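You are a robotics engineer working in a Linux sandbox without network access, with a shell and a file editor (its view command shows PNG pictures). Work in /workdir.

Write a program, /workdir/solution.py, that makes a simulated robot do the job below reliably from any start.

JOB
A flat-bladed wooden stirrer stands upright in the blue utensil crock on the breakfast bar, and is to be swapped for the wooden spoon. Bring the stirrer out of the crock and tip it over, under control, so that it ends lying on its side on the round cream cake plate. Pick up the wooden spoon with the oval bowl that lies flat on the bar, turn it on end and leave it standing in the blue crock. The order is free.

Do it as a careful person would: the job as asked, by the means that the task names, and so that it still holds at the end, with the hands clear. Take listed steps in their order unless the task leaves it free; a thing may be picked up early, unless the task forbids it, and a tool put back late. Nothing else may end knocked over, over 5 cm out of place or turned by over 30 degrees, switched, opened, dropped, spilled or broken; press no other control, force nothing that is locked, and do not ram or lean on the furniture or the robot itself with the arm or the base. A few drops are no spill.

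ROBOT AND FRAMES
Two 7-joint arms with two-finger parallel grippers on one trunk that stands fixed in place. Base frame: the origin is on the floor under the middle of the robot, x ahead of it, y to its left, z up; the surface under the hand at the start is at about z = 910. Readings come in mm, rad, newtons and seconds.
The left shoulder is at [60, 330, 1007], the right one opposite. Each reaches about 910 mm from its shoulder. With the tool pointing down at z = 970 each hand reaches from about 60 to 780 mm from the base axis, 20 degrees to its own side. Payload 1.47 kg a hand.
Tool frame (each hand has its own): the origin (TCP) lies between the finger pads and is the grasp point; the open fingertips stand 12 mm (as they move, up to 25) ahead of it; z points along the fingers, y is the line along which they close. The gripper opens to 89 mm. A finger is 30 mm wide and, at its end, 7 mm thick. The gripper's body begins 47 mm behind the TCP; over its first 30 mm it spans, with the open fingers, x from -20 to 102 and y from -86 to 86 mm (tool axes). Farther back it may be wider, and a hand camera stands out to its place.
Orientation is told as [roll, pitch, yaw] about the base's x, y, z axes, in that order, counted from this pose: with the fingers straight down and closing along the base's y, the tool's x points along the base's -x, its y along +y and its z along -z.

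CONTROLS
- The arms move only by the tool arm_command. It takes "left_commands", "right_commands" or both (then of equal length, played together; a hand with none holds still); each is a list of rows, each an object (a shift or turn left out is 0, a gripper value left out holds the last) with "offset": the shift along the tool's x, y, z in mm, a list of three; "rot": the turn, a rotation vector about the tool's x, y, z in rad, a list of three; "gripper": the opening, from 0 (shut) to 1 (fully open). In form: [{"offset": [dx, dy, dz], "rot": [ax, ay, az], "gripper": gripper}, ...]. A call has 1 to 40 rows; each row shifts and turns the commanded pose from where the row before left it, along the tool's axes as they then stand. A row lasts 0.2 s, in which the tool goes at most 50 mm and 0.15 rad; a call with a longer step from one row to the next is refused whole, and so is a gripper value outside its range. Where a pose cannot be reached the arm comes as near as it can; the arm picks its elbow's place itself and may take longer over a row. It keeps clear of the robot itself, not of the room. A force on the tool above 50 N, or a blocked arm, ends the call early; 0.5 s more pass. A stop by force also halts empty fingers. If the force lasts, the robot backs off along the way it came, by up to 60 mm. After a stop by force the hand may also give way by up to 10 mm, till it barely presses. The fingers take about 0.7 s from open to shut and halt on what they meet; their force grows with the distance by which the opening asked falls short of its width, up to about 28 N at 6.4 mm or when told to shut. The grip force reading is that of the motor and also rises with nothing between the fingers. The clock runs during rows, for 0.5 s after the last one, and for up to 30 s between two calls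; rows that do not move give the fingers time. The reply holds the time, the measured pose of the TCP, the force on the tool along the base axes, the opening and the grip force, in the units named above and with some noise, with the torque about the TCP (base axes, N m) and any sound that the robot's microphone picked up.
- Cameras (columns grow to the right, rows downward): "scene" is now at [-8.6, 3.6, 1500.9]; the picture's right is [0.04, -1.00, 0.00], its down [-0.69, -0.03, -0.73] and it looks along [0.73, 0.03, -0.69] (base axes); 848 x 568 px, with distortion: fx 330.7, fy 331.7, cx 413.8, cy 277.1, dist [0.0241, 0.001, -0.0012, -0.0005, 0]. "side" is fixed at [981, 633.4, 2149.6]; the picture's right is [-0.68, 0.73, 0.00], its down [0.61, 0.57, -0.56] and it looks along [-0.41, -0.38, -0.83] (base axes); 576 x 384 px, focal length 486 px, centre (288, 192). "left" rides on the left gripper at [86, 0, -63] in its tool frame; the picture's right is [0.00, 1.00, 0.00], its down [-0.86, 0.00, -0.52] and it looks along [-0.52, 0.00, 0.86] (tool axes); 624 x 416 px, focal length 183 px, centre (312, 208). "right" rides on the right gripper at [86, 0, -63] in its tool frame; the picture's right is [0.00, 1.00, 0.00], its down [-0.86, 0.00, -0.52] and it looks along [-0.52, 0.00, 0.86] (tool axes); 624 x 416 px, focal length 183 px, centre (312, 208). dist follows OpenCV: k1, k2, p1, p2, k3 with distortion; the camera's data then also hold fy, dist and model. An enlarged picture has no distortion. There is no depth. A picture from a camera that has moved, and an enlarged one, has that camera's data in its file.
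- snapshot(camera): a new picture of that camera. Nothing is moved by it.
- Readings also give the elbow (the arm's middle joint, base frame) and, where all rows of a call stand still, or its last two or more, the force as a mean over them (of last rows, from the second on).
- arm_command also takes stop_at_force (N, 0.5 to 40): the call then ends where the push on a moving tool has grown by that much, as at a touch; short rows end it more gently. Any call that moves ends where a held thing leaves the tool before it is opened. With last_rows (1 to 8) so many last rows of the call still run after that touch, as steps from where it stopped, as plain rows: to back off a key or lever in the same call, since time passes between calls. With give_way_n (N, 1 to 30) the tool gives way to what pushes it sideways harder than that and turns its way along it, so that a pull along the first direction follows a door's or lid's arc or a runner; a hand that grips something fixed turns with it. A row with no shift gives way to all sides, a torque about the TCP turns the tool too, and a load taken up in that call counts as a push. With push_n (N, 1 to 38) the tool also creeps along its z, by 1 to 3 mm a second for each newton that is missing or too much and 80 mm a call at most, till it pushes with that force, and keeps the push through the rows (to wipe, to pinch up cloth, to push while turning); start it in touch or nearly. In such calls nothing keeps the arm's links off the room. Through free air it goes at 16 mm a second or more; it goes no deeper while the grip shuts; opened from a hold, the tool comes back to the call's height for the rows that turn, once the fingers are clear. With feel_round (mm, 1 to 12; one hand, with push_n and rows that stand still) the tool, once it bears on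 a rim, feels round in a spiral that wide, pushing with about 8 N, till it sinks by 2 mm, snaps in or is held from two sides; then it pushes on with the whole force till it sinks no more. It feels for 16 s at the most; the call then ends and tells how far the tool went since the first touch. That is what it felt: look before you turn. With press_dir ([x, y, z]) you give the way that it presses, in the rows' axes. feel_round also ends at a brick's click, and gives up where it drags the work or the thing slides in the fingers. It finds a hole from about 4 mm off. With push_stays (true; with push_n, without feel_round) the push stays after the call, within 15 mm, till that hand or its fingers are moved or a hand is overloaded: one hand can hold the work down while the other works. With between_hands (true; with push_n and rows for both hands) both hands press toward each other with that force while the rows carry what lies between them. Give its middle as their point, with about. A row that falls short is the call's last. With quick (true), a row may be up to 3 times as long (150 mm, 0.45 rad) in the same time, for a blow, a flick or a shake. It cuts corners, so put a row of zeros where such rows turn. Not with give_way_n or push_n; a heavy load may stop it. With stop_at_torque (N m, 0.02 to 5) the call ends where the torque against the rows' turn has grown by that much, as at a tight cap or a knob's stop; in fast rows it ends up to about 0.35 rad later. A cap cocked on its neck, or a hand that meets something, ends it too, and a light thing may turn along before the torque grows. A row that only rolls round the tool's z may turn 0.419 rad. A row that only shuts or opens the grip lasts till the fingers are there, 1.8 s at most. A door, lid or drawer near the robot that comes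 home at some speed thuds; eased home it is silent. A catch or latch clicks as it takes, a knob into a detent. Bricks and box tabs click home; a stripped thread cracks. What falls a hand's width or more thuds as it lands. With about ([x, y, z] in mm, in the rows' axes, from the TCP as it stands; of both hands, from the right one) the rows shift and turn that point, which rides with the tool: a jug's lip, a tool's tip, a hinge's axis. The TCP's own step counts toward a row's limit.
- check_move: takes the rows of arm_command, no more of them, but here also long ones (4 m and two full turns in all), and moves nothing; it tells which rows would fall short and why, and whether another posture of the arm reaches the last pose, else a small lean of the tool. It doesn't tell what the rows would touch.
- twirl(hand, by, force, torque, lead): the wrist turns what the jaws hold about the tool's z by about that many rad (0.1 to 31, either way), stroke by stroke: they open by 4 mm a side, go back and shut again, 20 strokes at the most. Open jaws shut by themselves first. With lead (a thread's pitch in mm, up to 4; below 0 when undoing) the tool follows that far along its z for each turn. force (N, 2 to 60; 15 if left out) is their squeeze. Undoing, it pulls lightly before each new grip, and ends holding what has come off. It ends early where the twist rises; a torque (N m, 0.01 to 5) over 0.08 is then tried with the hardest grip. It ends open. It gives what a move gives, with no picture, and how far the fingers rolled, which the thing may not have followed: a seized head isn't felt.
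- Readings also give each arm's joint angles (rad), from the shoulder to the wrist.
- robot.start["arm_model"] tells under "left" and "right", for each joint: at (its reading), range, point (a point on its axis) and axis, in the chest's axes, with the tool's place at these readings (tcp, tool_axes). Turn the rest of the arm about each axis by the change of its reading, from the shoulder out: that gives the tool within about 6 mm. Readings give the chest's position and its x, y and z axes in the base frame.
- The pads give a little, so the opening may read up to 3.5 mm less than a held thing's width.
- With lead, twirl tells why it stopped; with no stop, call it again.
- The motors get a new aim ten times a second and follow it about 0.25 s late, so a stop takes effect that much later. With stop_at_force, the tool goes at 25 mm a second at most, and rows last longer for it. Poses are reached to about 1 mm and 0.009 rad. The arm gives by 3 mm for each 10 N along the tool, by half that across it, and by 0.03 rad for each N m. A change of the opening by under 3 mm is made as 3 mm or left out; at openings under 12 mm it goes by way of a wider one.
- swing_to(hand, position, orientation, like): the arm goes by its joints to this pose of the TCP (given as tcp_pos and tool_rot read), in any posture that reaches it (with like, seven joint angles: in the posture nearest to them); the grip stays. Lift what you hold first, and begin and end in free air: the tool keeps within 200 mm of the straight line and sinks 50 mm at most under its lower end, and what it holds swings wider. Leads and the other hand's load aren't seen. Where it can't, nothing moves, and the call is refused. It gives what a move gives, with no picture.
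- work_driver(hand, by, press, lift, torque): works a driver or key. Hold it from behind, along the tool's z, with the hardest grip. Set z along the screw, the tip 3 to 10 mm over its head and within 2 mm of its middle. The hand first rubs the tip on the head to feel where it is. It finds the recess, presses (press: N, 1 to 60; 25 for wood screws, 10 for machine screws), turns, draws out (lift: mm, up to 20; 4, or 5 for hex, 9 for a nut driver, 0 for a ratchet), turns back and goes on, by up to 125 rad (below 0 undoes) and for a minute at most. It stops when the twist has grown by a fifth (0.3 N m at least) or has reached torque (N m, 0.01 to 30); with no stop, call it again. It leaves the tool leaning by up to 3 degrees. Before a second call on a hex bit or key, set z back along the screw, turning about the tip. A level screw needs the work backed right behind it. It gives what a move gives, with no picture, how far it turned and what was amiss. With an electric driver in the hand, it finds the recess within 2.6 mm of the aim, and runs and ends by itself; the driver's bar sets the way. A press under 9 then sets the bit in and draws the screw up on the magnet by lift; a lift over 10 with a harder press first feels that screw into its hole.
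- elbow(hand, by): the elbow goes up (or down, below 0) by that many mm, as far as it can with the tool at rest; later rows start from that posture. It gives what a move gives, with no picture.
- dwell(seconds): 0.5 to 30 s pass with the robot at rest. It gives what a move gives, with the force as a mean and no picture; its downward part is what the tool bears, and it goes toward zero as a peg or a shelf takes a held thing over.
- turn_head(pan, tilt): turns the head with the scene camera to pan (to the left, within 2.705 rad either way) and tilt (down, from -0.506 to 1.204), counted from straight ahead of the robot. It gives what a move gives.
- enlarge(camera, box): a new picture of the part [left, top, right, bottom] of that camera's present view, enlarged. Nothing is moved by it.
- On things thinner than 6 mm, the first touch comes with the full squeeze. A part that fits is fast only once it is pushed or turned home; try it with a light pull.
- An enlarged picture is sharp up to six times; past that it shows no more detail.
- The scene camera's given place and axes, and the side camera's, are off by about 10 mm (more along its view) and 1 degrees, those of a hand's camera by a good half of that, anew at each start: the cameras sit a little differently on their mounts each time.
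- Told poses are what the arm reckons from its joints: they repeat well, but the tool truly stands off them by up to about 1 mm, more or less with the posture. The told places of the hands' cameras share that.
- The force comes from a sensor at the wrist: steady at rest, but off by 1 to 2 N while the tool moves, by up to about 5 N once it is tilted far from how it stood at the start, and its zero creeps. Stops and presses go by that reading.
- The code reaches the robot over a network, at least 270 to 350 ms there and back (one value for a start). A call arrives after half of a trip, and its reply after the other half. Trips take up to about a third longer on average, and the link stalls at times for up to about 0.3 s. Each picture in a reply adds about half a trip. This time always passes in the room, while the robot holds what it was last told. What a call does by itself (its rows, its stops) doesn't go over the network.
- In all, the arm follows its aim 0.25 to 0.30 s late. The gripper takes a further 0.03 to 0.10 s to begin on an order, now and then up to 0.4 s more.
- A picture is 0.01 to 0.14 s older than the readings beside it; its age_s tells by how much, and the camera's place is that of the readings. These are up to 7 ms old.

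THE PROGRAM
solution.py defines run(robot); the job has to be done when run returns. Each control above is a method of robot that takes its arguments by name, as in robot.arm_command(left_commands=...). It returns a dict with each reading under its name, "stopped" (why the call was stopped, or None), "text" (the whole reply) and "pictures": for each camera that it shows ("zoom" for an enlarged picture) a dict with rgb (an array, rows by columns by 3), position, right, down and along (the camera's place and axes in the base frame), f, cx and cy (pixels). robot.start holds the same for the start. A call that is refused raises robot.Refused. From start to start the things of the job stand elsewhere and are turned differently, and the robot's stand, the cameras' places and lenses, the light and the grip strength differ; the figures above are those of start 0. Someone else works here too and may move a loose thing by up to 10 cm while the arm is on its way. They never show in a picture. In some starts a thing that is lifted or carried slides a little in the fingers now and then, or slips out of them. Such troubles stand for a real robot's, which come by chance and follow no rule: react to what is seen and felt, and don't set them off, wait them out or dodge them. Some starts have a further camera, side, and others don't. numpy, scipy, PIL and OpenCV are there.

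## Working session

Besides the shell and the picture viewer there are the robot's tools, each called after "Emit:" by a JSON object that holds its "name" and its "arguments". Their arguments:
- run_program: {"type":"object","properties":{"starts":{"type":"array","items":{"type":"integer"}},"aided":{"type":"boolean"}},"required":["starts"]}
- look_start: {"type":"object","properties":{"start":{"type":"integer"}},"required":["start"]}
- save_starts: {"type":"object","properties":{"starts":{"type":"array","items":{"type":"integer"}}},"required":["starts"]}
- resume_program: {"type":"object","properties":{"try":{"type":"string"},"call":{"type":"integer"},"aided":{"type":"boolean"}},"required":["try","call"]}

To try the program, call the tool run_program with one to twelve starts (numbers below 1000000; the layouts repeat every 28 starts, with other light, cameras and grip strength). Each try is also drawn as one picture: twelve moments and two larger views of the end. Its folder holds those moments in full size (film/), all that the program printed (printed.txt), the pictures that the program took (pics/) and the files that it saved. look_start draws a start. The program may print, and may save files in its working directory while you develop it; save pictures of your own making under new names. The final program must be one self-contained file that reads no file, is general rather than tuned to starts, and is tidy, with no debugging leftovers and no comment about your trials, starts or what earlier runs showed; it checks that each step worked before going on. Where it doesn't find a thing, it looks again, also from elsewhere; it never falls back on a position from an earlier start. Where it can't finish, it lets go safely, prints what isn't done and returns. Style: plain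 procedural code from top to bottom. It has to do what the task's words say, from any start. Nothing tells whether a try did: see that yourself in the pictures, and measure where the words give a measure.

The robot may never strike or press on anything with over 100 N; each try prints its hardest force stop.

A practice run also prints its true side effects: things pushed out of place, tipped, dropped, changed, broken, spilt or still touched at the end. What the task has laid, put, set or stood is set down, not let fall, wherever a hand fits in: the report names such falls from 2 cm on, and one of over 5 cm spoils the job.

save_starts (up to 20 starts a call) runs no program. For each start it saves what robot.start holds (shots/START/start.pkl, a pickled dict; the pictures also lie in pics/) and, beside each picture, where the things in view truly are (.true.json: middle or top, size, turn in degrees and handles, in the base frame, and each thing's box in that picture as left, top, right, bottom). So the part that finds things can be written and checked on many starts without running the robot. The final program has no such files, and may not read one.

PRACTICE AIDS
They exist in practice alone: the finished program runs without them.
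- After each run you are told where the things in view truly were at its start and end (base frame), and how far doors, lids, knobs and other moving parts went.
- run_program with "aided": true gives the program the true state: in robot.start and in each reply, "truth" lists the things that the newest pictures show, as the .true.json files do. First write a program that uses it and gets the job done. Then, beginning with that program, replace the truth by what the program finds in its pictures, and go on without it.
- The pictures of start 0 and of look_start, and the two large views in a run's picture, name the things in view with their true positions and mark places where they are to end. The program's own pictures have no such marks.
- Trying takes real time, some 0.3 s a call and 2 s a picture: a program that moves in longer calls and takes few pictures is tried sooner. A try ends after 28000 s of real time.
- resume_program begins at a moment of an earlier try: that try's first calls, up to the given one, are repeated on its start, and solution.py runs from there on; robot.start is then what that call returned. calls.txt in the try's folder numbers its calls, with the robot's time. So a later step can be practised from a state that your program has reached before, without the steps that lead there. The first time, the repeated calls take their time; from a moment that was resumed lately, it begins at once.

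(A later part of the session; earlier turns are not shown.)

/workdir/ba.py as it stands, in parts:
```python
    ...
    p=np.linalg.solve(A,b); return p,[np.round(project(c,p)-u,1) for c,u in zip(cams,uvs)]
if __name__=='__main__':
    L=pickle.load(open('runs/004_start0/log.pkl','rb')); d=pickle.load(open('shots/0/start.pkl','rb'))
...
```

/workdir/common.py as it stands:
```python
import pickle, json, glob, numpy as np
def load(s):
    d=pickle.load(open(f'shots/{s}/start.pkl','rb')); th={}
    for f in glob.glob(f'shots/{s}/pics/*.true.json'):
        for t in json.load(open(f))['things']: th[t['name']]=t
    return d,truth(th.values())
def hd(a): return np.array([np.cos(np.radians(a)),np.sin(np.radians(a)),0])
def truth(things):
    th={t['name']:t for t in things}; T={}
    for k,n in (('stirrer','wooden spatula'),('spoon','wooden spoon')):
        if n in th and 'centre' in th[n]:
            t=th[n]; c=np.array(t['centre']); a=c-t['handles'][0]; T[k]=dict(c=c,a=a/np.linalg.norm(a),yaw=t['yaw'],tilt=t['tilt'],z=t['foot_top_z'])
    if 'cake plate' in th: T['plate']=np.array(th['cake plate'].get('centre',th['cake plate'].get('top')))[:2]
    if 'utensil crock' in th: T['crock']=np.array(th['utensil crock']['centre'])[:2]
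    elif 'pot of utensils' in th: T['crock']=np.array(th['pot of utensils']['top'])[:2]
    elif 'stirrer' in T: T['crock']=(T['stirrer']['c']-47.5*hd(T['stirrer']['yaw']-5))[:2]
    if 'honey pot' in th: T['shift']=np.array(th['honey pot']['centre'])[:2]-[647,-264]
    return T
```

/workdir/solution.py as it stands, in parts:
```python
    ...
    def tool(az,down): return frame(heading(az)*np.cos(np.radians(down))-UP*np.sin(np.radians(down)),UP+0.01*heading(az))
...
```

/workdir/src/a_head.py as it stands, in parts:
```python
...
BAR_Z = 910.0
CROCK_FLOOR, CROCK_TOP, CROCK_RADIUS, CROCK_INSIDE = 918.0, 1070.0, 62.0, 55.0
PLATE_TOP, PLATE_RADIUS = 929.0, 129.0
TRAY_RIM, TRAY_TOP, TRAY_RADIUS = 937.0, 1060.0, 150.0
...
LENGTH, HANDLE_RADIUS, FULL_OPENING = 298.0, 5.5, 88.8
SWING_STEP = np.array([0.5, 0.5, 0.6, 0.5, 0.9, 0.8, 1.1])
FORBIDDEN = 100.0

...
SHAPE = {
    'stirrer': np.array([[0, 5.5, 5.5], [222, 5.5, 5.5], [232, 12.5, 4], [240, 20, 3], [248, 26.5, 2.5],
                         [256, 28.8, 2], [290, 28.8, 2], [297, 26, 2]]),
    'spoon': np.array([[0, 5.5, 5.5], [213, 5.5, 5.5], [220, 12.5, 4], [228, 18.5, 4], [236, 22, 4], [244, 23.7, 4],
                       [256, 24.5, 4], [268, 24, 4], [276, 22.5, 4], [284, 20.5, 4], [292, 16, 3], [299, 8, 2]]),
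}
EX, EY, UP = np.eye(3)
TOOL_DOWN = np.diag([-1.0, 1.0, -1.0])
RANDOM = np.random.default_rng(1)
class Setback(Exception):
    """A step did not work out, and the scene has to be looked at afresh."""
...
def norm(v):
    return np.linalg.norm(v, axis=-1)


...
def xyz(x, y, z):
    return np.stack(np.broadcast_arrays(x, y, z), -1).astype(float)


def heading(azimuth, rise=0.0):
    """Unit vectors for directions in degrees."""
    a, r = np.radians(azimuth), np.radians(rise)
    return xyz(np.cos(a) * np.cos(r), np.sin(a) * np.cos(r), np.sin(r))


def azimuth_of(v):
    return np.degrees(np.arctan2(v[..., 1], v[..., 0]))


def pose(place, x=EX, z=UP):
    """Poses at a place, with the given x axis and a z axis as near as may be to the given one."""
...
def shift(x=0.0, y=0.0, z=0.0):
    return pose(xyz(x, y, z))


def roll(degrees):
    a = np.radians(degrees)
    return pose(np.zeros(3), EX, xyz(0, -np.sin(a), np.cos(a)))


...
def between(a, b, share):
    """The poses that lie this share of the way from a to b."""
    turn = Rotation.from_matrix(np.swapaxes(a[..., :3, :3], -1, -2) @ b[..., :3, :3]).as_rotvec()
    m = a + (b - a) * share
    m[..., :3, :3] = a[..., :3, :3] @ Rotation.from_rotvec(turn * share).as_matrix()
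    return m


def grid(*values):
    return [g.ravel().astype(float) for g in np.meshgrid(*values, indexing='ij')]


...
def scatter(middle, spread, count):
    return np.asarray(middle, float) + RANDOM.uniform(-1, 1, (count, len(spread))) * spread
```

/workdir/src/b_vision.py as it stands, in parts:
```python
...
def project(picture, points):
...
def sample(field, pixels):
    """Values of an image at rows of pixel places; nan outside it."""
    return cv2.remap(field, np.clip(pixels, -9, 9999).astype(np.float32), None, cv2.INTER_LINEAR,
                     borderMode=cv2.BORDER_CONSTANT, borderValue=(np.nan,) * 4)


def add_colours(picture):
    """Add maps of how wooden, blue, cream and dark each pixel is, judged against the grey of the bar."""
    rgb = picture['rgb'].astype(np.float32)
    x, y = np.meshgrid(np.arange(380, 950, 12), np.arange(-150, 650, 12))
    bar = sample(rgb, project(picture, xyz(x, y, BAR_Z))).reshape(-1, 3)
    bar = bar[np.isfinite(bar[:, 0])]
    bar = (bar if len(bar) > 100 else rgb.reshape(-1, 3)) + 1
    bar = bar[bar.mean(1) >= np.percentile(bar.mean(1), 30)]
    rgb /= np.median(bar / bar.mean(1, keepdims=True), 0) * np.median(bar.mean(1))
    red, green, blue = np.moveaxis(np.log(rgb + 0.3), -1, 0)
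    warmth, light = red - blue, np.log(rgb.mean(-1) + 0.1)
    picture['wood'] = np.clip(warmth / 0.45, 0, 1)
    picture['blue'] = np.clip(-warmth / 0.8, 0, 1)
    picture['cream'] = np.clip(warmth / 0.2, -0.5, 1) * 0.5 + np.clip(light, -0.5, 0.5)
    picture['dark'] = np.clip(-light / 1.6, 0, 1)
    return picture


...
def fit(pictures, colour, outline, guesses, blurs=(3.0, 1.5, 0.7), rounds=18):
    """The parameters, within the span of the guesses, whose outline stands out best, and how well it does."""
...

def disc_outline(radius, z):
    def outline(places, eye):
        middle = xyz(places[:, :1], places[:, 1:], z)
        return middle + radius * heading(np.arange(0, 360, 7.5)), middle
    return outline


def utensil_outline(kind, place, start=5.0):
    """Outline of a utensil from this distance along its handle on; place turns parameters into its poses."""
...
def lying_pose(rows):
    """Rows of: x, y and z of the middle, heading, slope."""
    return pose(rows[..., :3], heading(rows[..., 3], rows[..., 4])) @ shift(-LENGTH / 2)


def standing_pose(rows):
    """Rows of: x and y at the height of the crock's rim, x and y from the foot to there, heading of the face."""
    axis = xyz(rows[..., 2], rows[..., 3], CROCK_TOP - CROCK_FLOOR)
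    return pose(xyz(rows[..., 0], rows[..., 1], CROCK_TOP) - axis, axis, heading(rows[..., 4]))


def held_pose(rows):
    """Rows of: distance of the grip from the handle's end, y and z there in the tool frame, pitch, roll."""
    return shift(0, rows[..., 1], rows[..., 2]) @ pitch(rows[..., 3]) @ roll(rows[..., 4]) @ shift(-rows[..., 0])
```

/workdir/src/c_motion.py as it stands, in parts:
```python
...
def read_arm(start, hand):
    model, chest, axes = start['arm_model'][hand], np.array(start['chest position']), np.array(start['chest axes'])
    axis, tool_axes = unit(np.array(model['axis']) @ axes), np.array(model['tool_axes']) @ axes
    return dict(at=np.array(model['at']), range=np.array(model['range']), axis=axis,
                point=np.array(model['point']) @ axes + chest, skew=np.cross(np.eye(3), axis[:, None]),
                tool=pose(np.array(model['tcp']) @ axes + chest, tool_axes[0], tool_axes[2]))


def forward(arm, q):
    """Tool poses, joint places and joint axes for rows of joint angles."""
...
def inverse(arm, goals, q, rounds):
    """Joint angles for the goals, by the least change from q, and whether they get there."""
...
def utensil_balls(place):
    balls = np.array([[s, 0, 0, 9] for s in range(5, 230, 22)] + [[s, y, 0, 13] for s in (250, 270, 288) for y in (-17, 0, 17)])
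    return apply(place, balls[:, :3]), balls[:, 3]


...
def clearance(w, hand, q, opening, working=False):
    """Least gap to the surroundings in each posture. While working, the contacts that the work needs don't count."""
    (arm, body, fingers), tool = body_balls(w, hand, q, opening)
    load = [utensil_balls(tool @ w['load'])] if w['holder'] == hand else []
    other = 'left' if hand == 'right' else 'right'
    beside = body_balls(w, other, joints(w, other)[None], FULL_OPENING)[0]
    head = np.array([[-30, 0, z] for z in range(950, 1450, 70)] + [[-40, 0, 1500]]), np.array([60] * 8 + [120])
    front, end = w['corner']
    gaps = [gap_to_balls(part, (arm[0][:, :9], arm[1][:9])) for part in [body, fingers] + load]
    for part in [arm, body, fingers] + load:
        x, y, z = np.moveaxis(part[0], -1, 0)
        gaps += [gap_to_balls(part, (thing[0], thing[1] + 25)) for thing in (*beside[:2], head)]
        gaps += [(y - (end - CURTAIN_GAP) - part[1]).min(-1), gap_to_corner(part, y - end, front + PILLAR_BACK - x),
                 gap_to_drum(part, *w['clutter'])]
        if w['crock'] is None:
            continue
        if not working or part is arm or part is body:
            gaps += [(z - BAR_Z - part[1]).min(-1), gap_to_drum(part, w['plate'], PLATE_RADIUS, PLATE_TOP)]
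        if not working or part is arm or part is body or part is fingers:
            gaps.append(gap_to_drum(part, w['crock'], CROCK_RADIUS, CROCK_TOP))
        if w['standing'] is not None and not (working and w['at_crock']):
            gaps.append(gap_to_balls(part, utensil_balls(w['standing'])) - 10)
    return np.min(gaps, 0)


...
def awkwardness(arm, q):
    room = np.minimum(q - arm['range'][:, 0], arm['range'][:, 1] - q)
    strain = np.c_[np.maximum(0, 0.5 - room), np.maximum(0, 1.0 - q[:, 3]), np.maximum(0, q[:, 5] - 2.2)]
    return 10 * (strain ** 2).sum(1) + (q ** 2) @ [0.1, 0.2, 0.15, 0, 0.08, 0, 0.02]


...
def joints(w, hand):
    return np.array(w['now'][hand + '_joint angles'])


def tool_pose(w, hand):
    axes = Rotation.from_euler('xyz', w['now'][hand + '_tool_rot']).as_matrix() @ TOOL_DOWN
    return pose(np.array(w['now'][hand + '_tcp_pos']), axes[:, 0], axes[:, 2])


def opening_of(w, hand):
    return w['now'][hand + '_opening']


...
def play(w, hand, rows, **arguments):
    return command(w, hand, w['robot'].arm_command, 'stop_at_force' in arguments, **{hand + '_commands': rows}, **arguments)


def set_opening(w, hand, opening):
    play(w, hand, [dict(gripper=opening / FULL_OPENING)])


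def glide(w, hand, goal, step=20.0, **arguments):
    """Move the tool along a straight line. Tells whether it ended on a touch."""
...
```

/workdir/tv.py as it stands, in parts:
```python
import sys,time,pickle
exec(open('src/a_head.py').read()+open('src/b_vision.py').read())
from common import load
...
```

```bash
cd /workdir; python - <<'EOF'
s=open('src/b_vision.py').read()
s=s.replace('''def disc_outline(radius, z):
    def outline(places, eye):
        middle = xyz(places[:, :1], places[:, 1:], z)
        return middle + radius * heading(np.arange(0, 360, 7.5)), middle
    return outline
''','''def disc_outline(z):
    """Outline of a level disc; rows of x, y and radius."""
    def outline(rows, eye):
        middle = xyz(rows[:, :1], rows[:, 1:2], z)
        return middle + rows[:, 2:, None] * heading(np.arange(0, 360, 7.5)), middle
    return outline


def corner_outline(corners, eye):
    """The bar's front edge and right end."""
    front, end = np.arange(20, 900, 25), np.arange(10, 330, 10)
    edge = xyz(corners[:, :1], corners[:, 1:], BAR_Z) + np.r_[front[:, None] * EY, end[:, None] * EX]
    return edge, edge + np.repeat([30 * EX, 30 * EY], [len(front), len(end)], 0)
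''')
s=s.replace('''    picture['dark'] = np.clip(-light / 1.6, 0, 1)
''','''    picture['grey'] = 1 - np.clip(warmth / 0.3, 0, 1)
    picture['dark'] = np.clip(-light / 1.6, 0, 1)
''')
open('src/b_vision.py','w').write(s)
EOF
cat > src/d_find.py <<'EOF'

# ---------------------------------------------------------------- finding the things

def look(w, camera, box=None):
    """A picture, or an enlarged part of one, with what is known of the camera's error put right."""
    if box is None:
        picture = dict(w['robot'].snapshot(camera=camera)['pictures'][camera])
    else:
        picture = dict(w['robot'].enlarge(camera=camera, box=box)['pictures']['zoom'])
    picture['position'] = picture['position'] + w['bias'].get(camera, 0)
    if camera in w['mount']:
        picture['position'] += tool_pose(w, camera)[:3, :3] @ w['mount'][camera]
    return add_colours(picture)


def in_tool_frame(picture, tool):
    axes = {name: picture[name] @ tool[:3, :3] for name in ('right', 'down', 'along')}
    return dict(picture, position=(picture['position'] - tool[:3, 3]) @ tool[:3, :3], **axes)


def find_mount(w, hand, earlier):
    """How far a hand's camera sits off its told place, from where it sees the open fingers."""
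    pictures = earlier + [in_tool_frame(look(w, hand), tool_pose(w, hand))]
    error, quality = fit(pictures, 'dark', finger_outline, scatter([0, 0, 0], [20, 16, 20], 2500))
    return error if quality > 0.15 else np.zeros(3)


def find_crock(pictures, near, span):
    place, quality = fit(pictures, 'blue', crock_outline, scatter(near, [span, span], 300 + 4 * span))
    if quality < 0.12:
        raise Setback('the crock was not found')
    return place


def find_plate(pictures, near, span):
    rows = scatter([*near, PLATE_RADIUS], [span, span, 7], 500 + 8 * span)
    row, quality = fit(pictures, 'cream', disc_outline(PLATE_TOP - 1), rows)
    if quality < 0.12:
        raise Setback('the plate was not found')
    return row[:2]


def find_standing(w, pictures, kind):
    """The pose of the utensil that stands in the crock, or None."""
    count = 4000
    rim = heading(RANDOM.uniform(0, 360, count))[:, :2] * RANDOM.uniform(38, 62, (count, 1))
    foot = heading(RANDOM.uniform(0, 360, count))[:, :2] * RANDOM.uniform(0, 50, (count, 1))
    rows = np.c_[w['crock'] + rim, rim - foot, RANDOM.uniform(-20, 200, count)]
    row, quality = fit(pictures, 'wood', utensil_outline(kind, standing_pose, 155), rows, (4.0, 2.0, 1.0), 25)
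    return standing_pose(row) if quality > 0.22 else None


def refit_lying(pictures, kind, row, span):
    return fit(pictures, 'wood', utensil_outline(kind, lying_pose), scatter(row, span, 2000), (5.0, 2.0, 1.0), 22)


def blot_out(picture, place):
    """Wipe a utensil from a picture's wood map, so that the next one can be found."""
    for middle, radius in zip(*utensil_balls(place)):
        size = (radius + 12) * picture['f'] / norm(middle - picture['position'])
        cv2.circle(picture['wood'], tuple(int(v) for v in project(picture, middle)), int(size) + 2, 0, -1)


def find_lying(w, camera, picture):
    """The utensils that lie in view, by kind, as rows for lying_pose."""
    picture, found = dict(picture, wood=picture['wood'].copy()), []
    if w['standing'] is not None:
        blot_out(picture, w['standing'])
    for _ in range(1 if w['standing'] is not None else 2):
        heads = scatter([w['corner'][0] + 330, w['corner'][1] + 620, BAR_Z + 12], [400, 640, 8], 200000)
        wood = sample(cv2.GaussianBlur(picture['wood'], (0, 0), 2), project(picture, heads.reshape(400, -1, 3)))
        odds = (np.nan_to_num(wood).ravel() ** 4 + 1e-5) * np.where(heads[:, 0] > w['corner'][0] + 10, 1, 0.02)
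        heads, facing = heads[RANDOM.choice(len(heads), 12000, p=odds / odds.sum())], RANDOM.uniform(-200, 200, 12000)
        rows = np.c_[heads - 110 * heading(facing), facing, 0 * facing]
        row, quality = fit([picture], 'wood', utensil_outline('spoon', lying_pose), rows[rows[:, 0] > w['corner'][0]])
        if quality < 0.15:
            break
        blot_out(picture, lying_pose(row))
        middle = project(picture, row[:3])
        half = 230 * picture['f'] / ((row[:3] - picture['position']) @ picture['along'])
        size = np.array(picture['rgb'].shape[1::-1])
        box = np.r_[np.clip(middle - half, 0, size - 20), np.clip(middle + half, 20, size)]
        close = look(w, camera, [int(v) for v in box])
        found.append({kind: refit_lying([close], kind, row, [40, 40, 35, 8, 2]) for kind in SHAPE})
    found = [fits for fits in found if max(quality for _, quality in fits.values()) > 0.25]
    found.sort(key=lambda fits: fits['spoon'][1] - fits['stirrer'][1])
    kinds = ['stirrer', 'spoon'] if len(found) == 2 else [max(fits, key=lambda kind: fits[kind][1]) for fits in found]
    lying = {}
    for kind, fits in zip(kinds, found):
        row = fits[kind][0]
        sight = row[:3] - picture['position']
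        height = PLATE_TOP + 4 if norm(row[:2] - w['plate']) < PLATE_RADIUS else BAR_Z + 6
        lying[kind] = np.r_[row[:3] + sight * (height - row[2]) / sight[2], row[3], 0]
    return lying


def survey(w):
    """With both hands parked, find the crock, the plate, the bar's corner, the cruet tray and what stands in the crock."""
    w['bias'] = {}
    pictures = {camera: look(w, camera) for camera in ('scene', 'left', 'right')}
    rough = find_crock([pictures['scene']], [600, 50], 500)
    crock = find_crock([pictures['left'], pictures['right']], rough, 80)
    for camera, picture in pictures.items():
        place, quality = fit([picture], 'blue', crock_outline, scatter(crock, [80, 80], 600))
        if quality > 0.15:
            w['bias'][camera] = np.r_[crock - place, 0]
            picture['position'] = picture['position'] + w['bias'][camera]
    overview = [pictures['scene'], pictures['right']]
    plate = find_plate(overview[1:], find_plate(overview[:1], [550, -150], 450), 50)
    corner = fit(overview, 'grey', corner_outline, scatter([330, -480], [130, 130], 1500))[0]
    tray = fit(overview, 'dark', disc_outline(TRAY_RIM), scatter([*(corner + [430, 250]), TRAY_RADIUS], [130, 130, 4], 2000))[0]
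    w.update(crock=crock, plate=plate, corner=corner, clutter=(tray[:2], TRAY_RADIUS + 5, TRAY_TOP))
    w['standing'] = find_standing(w, list(pictures.values()), 'spoon' if w['spoon_put'] else 'stirrer')
    return pictures


def measure_load(w, hand):
    """See how the utensil sits in the fingers."""
    picture = in_tool_frame(look(w, hand), tool_pose(w, hand))
    rows = scatter([w['grip'][0] - 5, 0, 12, *w['grip'][3:]], [45, 2.5, 16, 22, 40], 4000)
    row, quality = fit([picture], 'wood', utensil_outline(w['kind'], held_pose), rows, (8.0, 3.0, 1.2), 25)
    if quality > 0.12:
        w['grip'], w['load'] = row, held_pose(row)

EOF
cat > src/e_task.py <<'EOF'

# ---------------------------------------------------------------- the steps of the job

def park(w, hand, view=0):
    """Bring a hand high up to its own side, its camera looking over the bar. Each view is from another place."""
    side = 1 if hand == 'left' else -1
    x, y, facing = [(400, 330, 15), (450, 230, 30), (360, 280, 0)][view % 3]
    goal = pose(np.array([x, side * y + 40, 1285]), heading(-side * facing, 35), heading(-side * facing, -55))
    if abs(goal - tool_pose(w, hand)).max() > 3:
        travel(w, hand, goal[None, None], np.zeros(1))


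def line_up(w, hand, options, look_again):
    """Go through the stages of the best option up to the last but one in free air, looking again at each.

    Starts over if the looks show that things are no longer where they were. Returns the option's stages.
    """
    for _ in range(5):
        stages, price = options()
        option = travel(w, hand, stages, price)
        planned = stages[:, option]
        for stage in (1, 2):
            look_again()
            fresh = options()[0][:, option]
            if norm((fresh - planned)[1:, :3, 3]).max() > 22:
                break
            planned = fresh
            if stage == 2:
                return planned
            w['exit'] = (hand, planned[0])
            if glide(w, hand, planned[1], stop_at_force=7):
                raise Setback(f'the {hand} hand met something on its way in')
        back_off(w)
    raise Setback('things kept moving')


def back_off(w):
    """Leave the work the way the hand came; an empty hand opens and draws straight back."""
    if w['exit'] is not None:
        (hand, goal), w['exit'] = w['exit'], None
        if w['holder'] != hand:
            set_opening(w, hand, max(opening_of(w, hand), 40))
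            goal = tool_pose(w, hand) @ shift(z=-80)
        glide(w, hand, goal)


def close_on(w, hand, kind, grip):
    set_opening(w, hand, 20)
    play(w, hand, [dict(gripper=0), dict(gripper=0)])
    if not 6 < opening_of(w, hand) < 16:
        raise Setback(f'the fingers missed the handle of the {kind}')
    w.update(holder=hand, kind=kind, grip=grip, load=held_pose(grip), begun=True)


def let_go(w, hand, away):
    """Open the fingers little by little, so that the utensil settles, and draw back."""
    w['holder'] = None
    for opening in (15, 20, 27, 38):
        set_opening(w, hand, opening)
    glide(w, hand, tool_pose(w, hand) @ shift(z=-away), step=10)
    w['exit'] = None


def over_crock(w, facing, lean):
    """Poses of a utensil with its foot just over the crock, leaning back towards the hand."""
    return pose(np.r_[w['crock'], CROCK_TOP + 40], heading(facing + 180, 90 - lean), heading(facing))


def take_standing(w, hand):
    """Grip the stirrer's handle just under the blade, from the side, and lift it out of the crock."""
    shoulder = w['arm'][hand]['point'][1, :2]
    facing, tilt, lean = grid(azimuth_of(w['crock'] - shoulder) + np.arange(-100, 101, 10), [0, 8, 16], [0, 22])
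    grips = np.c_[np.full(len(tilt), GRIP_STANDING), 0 * tilt, np.full(len(tilt), 12), tilt, 0 * tilt]
    from_utensil = np.linalg.inv(held_pose(grips))

    def twist():
        return (azimuth_of(w['standing'][:3, 2]) - facing + 90) % 180 - 90

    def options():
        grasp = pose(w['standing'][:3, 3], w['standing'][:3, 0], heading(facing)) @ from_utensil
        camera_gap = 62 * np.cos(np.radians(tilt)) - 115 * np.sin(np.radians(tilt)) - 29 * abs(np.sin(np.radians(twist())))
        price = 0.9 * (twist() / 45) ** 2 + tilt / 60 + lean / 60 + np.maximum(0, 18 - camera_gap) / 4
        return np.array([grasp @ shift(z=-135), grasp @ shift(z=-50), grasp, over_crock(w, facing, lean) @ from_utensil]), price

    def look_again():
        pictures = [look(w, camera) for camera in (hand, 'scene', 'left' if hand == 'right' else 'right')]
        w['crock'] = find_crock(pictures, w['crock'], 120)
        standing = find_standing(w, pictures[:1] + pictures, 'stirrer')
        if standing is None:
            raise Setback('the stirrer was not seen in the crock')
        w['standing'] = standing

    w['at_crock'] = True
    set_opening(w, hand, 60)
    stages = line_up(w, hand, options, look_again)
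    if glide(w, hand, stages[2], stop_at_force=5):
        raise Setback('the hand met something at the crock')
    held = np.linalg.inv(tool_pose(w, hand)) @ w['standing']
    turned = (np.degrees(np.arctan2(held[2, 1], held[1, 1])) + 90) % 180 - 90
    close_on(w, hand, 'stirrer', np.array([GRIP_STANDING, 0, 12, -np.degrees(np.arcsin(held[2, 0])), turned]))
    w['standing'], w['exit'] = None, (hand, stages[3])
    glide(w, hand, stages[3], step=12)
    w['exit'] = None


def take_lying(w, hand, kind, row):
    """Grip a lying utensil's handle from above, with the camera on the side of its head, and lift it."""
    along, tilt, lean = grid([GRIP_LYING, GRIP_LYING - 25], [-10, -5, 0, 5, 10], [-16, -8, 0, 8, 16])
    grips = np.c_[along, 0 * tilt, np.full(len(tilt), 19), tilt, lean]
    seen = dict(row=row)

    def options():
        grasp = lying_pose(seen['row']) @ roll(180) @ np.linalg.inv(held_pose(grips))
        price = (tilt / 6) ** 2 + (lean / 10) ** 2 + (GRIP_LYING - along) / 12
        return np.array([grasp @ shift(z=-120), grasp @ shift(z=-40), grasp, shift(z=70) @ grasp]), price

    def look_again():
        picture = look(w, hand)
        fits = [refit_lying([picture], kind, seen['row'], span) for span in ([25, 25, 6, 6, 2], [120, 120, 15, 40, 5])]
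        seen['row'], quality = max(fits, key=lambda found: found[1])
        if quality < 0.2:
            raise Setback(f'the {kind} was not seen under the hand')
        w['crock'] = find_crock([look(w, 'scene')], w['crock'], 120)

    w['at_crock'] = False
    set_opening(w, hand, 44)
    stages = line_up(w, hand, options, look_again)
    on_bar = seen['row'][2] < BAR_Z + 14 and norm(stages[2, :2, 3] - w['plate']) > PLATE_RADIUS + 20
    if glide(w, hand, stages[2] @ shift(z=-10), stop_at_force=5):
        raise Setback(f'the hand met something over the {kind}')
    if glide(w, hand, stages[2] @ shift(z=14 if on_bar else 7), step=1.5, stop_at_force=4):
        glide(w, hand, shift(z=2.2) @ tool_pose(w, hand))
    held = np.linalg.inv(tool_pose(w, hand)) @ lying_pose(seen['row']) @ roll(180)
    close_on(w, hand, kind, np.array([-held[0, 3], 0, 19, -np.degrees(np.arcsin(held[2, 0])), 0]))
    w['exit'] = (hand, stages[3])
    glide(w, hand, stages[3], step=10)
    w['exit'] = None


def lay_down(w, hand, on_plate):
    """Tip the utensil in the hand over and lay it level across the middle of the plate, or else on a free part of the bar."""
    x, y, facing = grid(*([[0], [0]] if on_plate else [[480, 600], np.arange(-150, 500, 100)]), np.arange(0, 360, 10))

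    def options():
        rolled = w['grip'][4] - np.clip(w['grip'][4], -22, 22)
        slope = np.degrees((28 * abs(np.sin(np.radians(rolled))) - 3) / 260)
        middle = xyz(*w['plate'], PLATE_TOP) if on_plate else xyz(x, y, BAR_Z)
        middle = middle + (HANDLE_RADIUS + 130 * np.radians(slope)) * UP
        laid = pose(middle, heading(facing, slope), -UP) @ roll(rolled) @ shift(-LENGTH / 2) @ np.linalg.inv(w['load'])
        price = 0 * facing if on_plate else 10.0 * (np.minimum(norm(middle[:, :2] - w['crock']) - 220, norm(middle[:, :2] - w['plate']) - 290) < 0)
        return np.array([shift(z=120) @ laid, shift(z=35) @ laid, laid, laid @ shift(z=-80)]), price

    def look_again():
        measure_load(w, hand)
        if on_plate:
            w['plate'] = find_plate([look(w, hand)], w['plate'], 120)

    w['at_crock'] = False
    measure_load(w, hand)
    stages = line_up(w, hand, options, look_again)
    touched = glide(w, hand, shift(z=12) @ stages[2], stop_at_force=2.5)
    touched = touched or glide(w, hand, shift(z=-10) @ stages[2], step=1.2, stop_at_force=2.5)
    if tool_pose(w, hand)[2, 3] > stages[2, 2, 3] + 18:
        raise Setback(f'the {w["kind"]} met something on its way down')
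    let_go(w, hand, 80)


def stand_in_crock(w, hand):
    """Turn the spoon on end and lower it until it stands on the crock's floor, leaning a little towards the rim."""
    shoulder = w['arm'][hand]['point'][1, :2]
    facing, way, lean = grid(azimuth_of(w['crock'] - shoulder) + np.arange(-90, 91, 15), np.arange(0, 360, 30), [0, 22])

    def options():
        from_utensil = np.linalg.inv(held_pose(w['grip'] * [1, 1, 1, 1, 0]))
        outward = heading(facing + way)
        seated = pose(np.r_[w['crock'], CROCK_FLOOR] + 25 * outward, 18 * outward + (CROCK_TOP - CROCK_FLOOR) * UP, heading(facing))
        seated, over = seated @ from_utensil, over_crock(w, facing, lean) @ from_utensil
        return np.array([over, between(over, seated, 0.08), shift(z=20) @ seated, seated, seated @ shift(z=-90)]), lean / 60

    def look_again():
        measure_load(w, hand)
        w['crock'] = find_crock([look(w, camera) for camera in w['bias']], w['crock'], 120)

    w['at_crock'] = True
    measure_load(w, hand)
    stages = line_up(w, hand, options, look_again)
    touched = glide(w, hand, stages[2], stop_at_force=6)
    touched = touched or glide(w, hand, shift(z=-14) @ stages[3], step=1.2, stop_at_force=3.5)
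    if tool_pose(w, hand)[2, 3] > stages[3, 2, 3] + 30:
        raise Setback('the spoon met something on its way into the crock')
    w['spoon_put'] = True
    let_go(w, hand, 90)
    w['standing'] = stages[3] @ w['load']


def next_step(w, view):
    """Look at how things stand and do what is due next. Returns True once nothing is left to do."""
    if w['holder'] is None:
        for hand in sorted(w['arm'], key=lambda h: tool_pose(w, h)[2, 3]):
            park(w, hand, view)
            if opening_of(w, hand) < FULL_OPENING - 3:
                set_opening(w, hand, FULL_OPENING)
            if hand not in w['mount']:
                w['mount'][hand] = find_mount(w, hand, [w['first'][hand]])
        w['robot'].turn_head(pan=[0.0, 0.2, -0.2][view % 3], tilt=0.8)
        pictures = survey(w)
        camera = ['scene', 'left', 'scene', 'right'][view % 4]
        lying = find_lying(w, camera, pictures[camera]) if w['begun'] or w['standing'] is None else {}
        laid = 'stirrer' in lying and norm(lying['stirrer'][:2] - w['plate']) < 60
        w['undone'] = [text for text, done in (('the stirrer does not lie on the plate', laid),
                                               ('the spoon does not stand in the crock', 'stirrer' in lying and w['standing'] is not None)) if not done]
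        if not w['undone']:
            return True
        if not laid and 'stirrer' in lying:
            take_lying(w, 'right', 'stirrer', lying['stirrer'])
        elif not laid and w['standing'] is not None and not w['spoon_put']:
            take_standing(w, 'right')
        elif laid and 'spoon' in lying:
            take_lying(w, 'left' if lying['spoon'][1] > -50 else 'right', 'spoon', lying['spoon'])
        else:
            raise Setback(f'the {"spoon" if laid else "stirrer"} was not found')
    if w['kind'] == 'stirrer':
        lay_down(w, w['holder'], on_plate=True)
    else:
        stand_in_crock(w, w['holder'])
    return False


def run(robot):
    start = robot.start
    w = dict(robot=robot, now=dict(start), arm={hand: read_arm(start, hand) for hand in ('left', 'right')},
             mount={}, bias={}, holder=None, kind=None, exit=None, at_crock=False, begun=False, spoon_put=False,
             crock=None, standing=None, undone=['the stirrer and the spoon have not been swapped'],
             corner=np.array([270.0, -430.0]), clutter=(np.array([1250.0, 0.0]), 1000.0, 1225.0))
    w['first'] = {hand: in_tool_frame(add_colours(dict(start['pictures'][hand])), tool_pose(w, hand)) for hand in w['arm']}
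    for hand in w['arm']:
        glide(w, hand, shift(z=max(0.0, 1285 - tool_pose(w, hand)[2, 3])) @ tool_pose(w, hand))
    setbacks = 0
    for _ in range(14):
        try:
            back_off(w)
            if next_step(w, setbacks):
                print('Done: the stirrer lies on the plate and the spoon stands in the crock.')
                return
        except Setback as trouble:
            print('Setback:', trouble)
            setbacks += 1
    print('Not done:', '; '.join(w['undone']))
EOF
sed -i 's/^FORBIDDEN = 100.0/GRIP_STANDING, GRIP_LYING = 200.0, 192.0    # from the end of the handle\nFORBIDDEN = 100.0/' src/a_head.py
cat > src/z_debug.py <<'EOF'


import pickle as _pk, time as _tm
_run = run
def _wrap(name):
    f = globals()[name]
    def g(*a, **k):
        t = _tm.process_time()
        if name in ('take_standing','take_lying','lay_down','stand_in_crock','park','back_off'): print('>>', name, a[1:], k, a[0]['now']['time'])
        r = f(*a, **k)
        dt = round(_tm.process_time() - t, 1)
        if name == 'fit':
            print('   fit', a[1], a[2].__qualname__.split('.')[0], len(a[0]), np.round(r[0], 1), round(float(r[1]), 2), dt)
            _LOG.append(('fit', [p.get('id') for p in a[0]], a[1], a[2].__qualname__.split('.')[0], r))
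        if name == 'look':
            r['id'] = len(_PICS); w = a[0]
            _PICS.append(dict({x: r[x] for x in r if x not in ('wood','blue','cream','dark','grey')}, camera=a[1], now={x: y for x, y in w['now'].items() if x != 'pictures'}, state={x: w.get(x) for x in ('crock','plate','corner','standing','grip','kind','holder','clutter')}, truth=_TRUTH[0]))
            _PICS[-1]['position'] = r['position'].copy()
        if name == 'glide': print('   glide', a[1], np.round(tool_pose(a[0], a[1])[:3, 3], 1), 'goal', np.round(a[2][:3, 3], 1), r, a[0]['now'][a[1] + '_force'], a[0]['now'][a[1] + '_opening'], 't', a[0]['now']['time'])
        if name == 'travel': print('   travel', a[1], r, 'price', round(a[3][r], 2), np.round(joints(a[0], a[1]), 2), 'tcp', np.round(a[2][0, r, :3, 3]), 'z', np.round(a[2][0, r, :3, 2], 2), dt, 't', a[0]['now']['time'])
        if name == 'find_route': print('   route', None if r is None else len(r), dt)
        if name == 'find_lying': print('   lying', r)
        return r
    globals()[name] = g
_LOG, _PICS, _TRUTH = [], [], [None]
for _n in 'fit look glide travel find_route find_lying take_standing take_lying lay_down stand_in_crock park'.split(): _wrap(_n)
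class _Robot:
    def __init__(s, r): s.r = r; s.start = r.start; s.Refused = r.Refused
    def __getattr__(s, n):
        def f(**k):
            out = getattr(s.r, n)(**k)
            if out.get('truth'): _TRUTH[0] = out['truth']
            if 'sound' in out['text'].lower() or 'thud' in out['text']: print('   SOUND', [l for l in out['text'].split('\n') if 'sound' in l.lower() or 'thud' in l])
            return out
        return f
def run(robot):
    np.set_printoptions(suppress=True, precision=2, linewidth=200)
    try: _run(_Robot(robot))
    finally: _pk.dump((_LOG, _PICS), open('log.pkl', 'wb'))
EOF
cat > build.sh <<'EOF'
#!/bin/sh
cd /workdir; cat src/a_head.py src/b_vision.py src/c_motion.py src/d_find.py src/e_task.py > core.py
if [ "$1" = final ]; then cp core.py solution.py; else cat core.py src/z_debug.py > solution.py; fi
python -m py_compile solution.py; wc -l solution.py
EOF
chmod +x build.sh; ./build.sh
cat > fake.py <<'EOF'
# kinematic stand-in for the robot, with perfect perception, to test the planner offline
import sys,time,numpy as np,core as C
from core import *
from common import load
np.set_printoptions(suppress=True, precision=2, linewidth=200)
class Fake:
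    class Refused(Exception): pass
    def __init__(s,d):
        s.start=d; s.arm={h:read_arm(d,h) for h in ('left','right')}; s.q={h:np.array(d[h+'_joint angles']) for h in s.arm}; s.o={h:88.8 for h in s.arm}; s.n=0
    def reply(s):
        r={'stopped':None,'time':0}; s.n+=1
        for h in s.arm:
            m=forward(s.arm[h],s.q[h][None])[0][0]
            with warnings.catch_warnings():
                warnings.simplefilter('ignore'); r[h+'_tool_rot']=Rotation.from_matrix(m[:3,:3]@TOOL_DOWN).as_euler('xyz')
            r[h+'_tcp_pos']=m[:3,3]; r[h+'_joint angles']=s.q[h]; r[h+'_opening']=s.o[h]
        return r
    def swing_to(s,hand,position,orientation,like): s.q[hand]=np.array(like); return s.reply()
    def turn_head(s,**k): pass
    def arm_command(s,**k):
        for h in s.arm:
            m=forward(s.arm[h],s.q[h][None])[0][0]
            for row in k.get(h+'_commands',[]):
                d=np.eye(4); d[:3,3]=row.get('offset',[0,0,0]); d[:3,:3]=Rotation.from_rotvec(row.get('rot',[0,0,0])).as_matrix(); m=m@d
                s.q[h]=inverse(s.arm[h],m[None],s.q[h][None],4)[0][0]
                if 'gripper' in row: s.o[h]=max(11,row['gripper']*88.8)
        return s.reply()
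SH={0:(0,0),1:(-50,0),2:(0,0),3:(-50,-50),4:(50,50),5:(0,0),6:(50,0),7:(0,-50),8:(0,0),9:(-50,-50),10:(50,0),11:(50,50),12:(0,0),13:(0,0),14:(50,0),15:(-50,0),16:(0,0),17:(0,-50),18:(-50,-50),19:(-50,0),20:(0,0),21:(0,-50),22:(-50,0),23:(-50,0),24:(50,-50),25:(50,50),26:(0,50),27:(50,0)}
def trial(s,jit=0):
    d,T=load(s); sh=np.array(SH[s%28],float); S=dict(stage=0); rng=np.random.default_rng(s+100*jit)
    crock=T['crock']+(rng.uniform(-70,70,2) if jit else 0); o=heading(T['stirrer']['yaw']+(rng.uniform(-180,180) if jit else 0)); st=standing_pose(np.r_[crock+49*o[:2],21*o[:2],azimuth_of(o)+90])
    sp=np.r_[T['spoon']['c'][:2]+(rng.uniform(-70,70,2) if jit else 0),916,T['spoon']['yaw']+(rng.uniform(-180,180) if jit else 0),0]; out=[]
    def survey(w):
        w.update(crock=crock,plate=T['plate'],corner=np.array([325,-480])+sh,clutter=(np.array([750,-265])+sh,155,1060))
        w['standing']=st if not w['begun'] else (w['standing'] if w['spoon_put'] else None); w['bias']={'scene':0}; return dict(scene=0,left=0,right=0)
    C.survey=survey; C.look=lambda *a:0; C.find_mount=lambda *a:np.zeros(3); C.find_crock=lambda *a:crock; C.find_plate=lambda *a:T['plate']; C.find_standing=lambda *a:st
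    C.find_lying=lambda *a:dict(stirrer=np.r_[T['plate'],933,0,0],spoon=sp); C.refit_lying=lambda *a:(sp,1); C.measure_load=lambda *a:None
    def travel(w,hand,stages,price):
        n=w['robot'].n; r=TR(w,hand,stages,price); q=joints(w,hand); walk=q[None]; g=[]
        for a,b in zip(stages[:,r],stages[1:,r]):
            for t in np.linspace(0.2,1,5): walk=inverse(w['arm'][hand],between(a,b,t)[None],walk,5)[0]; g.append(np.r_[clearance(w,hand,walk,opening_of(w,hand),True)[0],awkwardness(w['arm'][hand],walk)[0]])
        if len(stages)>1: out.append(f"  {hand} {w['kind'] if w['holder'] else 'empty'} n={w['robot'].n-n} price={price[r]:.1f} gap0={clearance(w,hand,q[None],opening_of(w,hand))[0]:.0f} gap={np.min(g,0)[0]:.0f} awk={np.max(g,0)[1]:.1f} q={q} z={stages[2,r,:3,2]} x={stages[2,r,:3,0]}")
        return r
    C.travel=travel
    f=Fake(d); t=time.time(); print('start',s,np.round(crock),np.round(sp),end=' '); C.run(f); print('\n'.join(out)); print('  calls',f.n,round(time.time()-t,1),flush=True)
TR=C.travel
if __name__=='__main__':
    jit=int(sys.argv[1])
    for s in sys.argv[2:]: trial(int(s),jit)
EOF
OMP_NUM_THREADS=1 OPENBLAS_NUM_THREADS=1 timeout 500 python fake.py 0 0 9 27
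```

```text
911 solution.py
start 0 [548. 142.] [ 520.  379.  916. -162.    0.] Traceback (most recent call last):
  File "/workdir/fake.py", line 49, in <module>
    for s in sys.argv[2:]: trial(int(s),jit)
                           ~~~~~^^^^^^^^^^^^
  File "/workdir/fake.py", line 45, in trial
    f=Fake(d); t=time.time(); print('start',s,np.round(crock),np.round(sp),end=' '); C.run(f); print('\n'.join(out)); print('  calls',f.n,round(time.time()-t,1),flush=True)
                                                                                     ~~~~~^^^
  File "/workdir/core.py", line 866, in run
    if next_step(w, setbacks):
       ~~~~~~~~~^^^^^^^^^^^^^
  File "/workdir/core.py", line 824, in next_step
    park(w, hand, view)
    ~~~~^^^^^^^^^^^^^^^
  File "/workdir/core.py", line 634, in park
    travel(w, hand, goal[None, None], np.zeros(1))
    ~~~~~~^^^^^^^^^^^^^^^^^^^^^^^^^^^^^^^^^^^^^^^^
  File "/workdir/fake.py", line 39, in travel
    n=w['robot'].n; r=TR(w,hand,stages,price); q=joints(w,hand); walk=q[None]; g=[]
                      ~~^^^^^^^^^^^^^^^^^^^^^
  File "/workdir/core.py", line 497, in travel
    swing(w, hand, posture)
    ~~~~~^^^^^^^^^^^^^^^^^^
  File "/workdir/core.py", line 463, in swing
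    command(w, hand, w['robot'].swing_to, hand=hand, position=goal[:3, 3].tolist(), orientation=angles.tolist(), like=q.tolist())
    ~~~~~~~^^^^^^^^^^^^^^^^^^^^^^^^^^^^^^^^^^^^^^^^^^^^^^^^^^^^^^^^^^^^^^^^^^^^^^^^^^^^^^^^^^^^^^^^^^^^^^^^^^^^^^^^^^^^^^^^^^^^^^
TypeError: command() got multiple values for argument 'hand'
```

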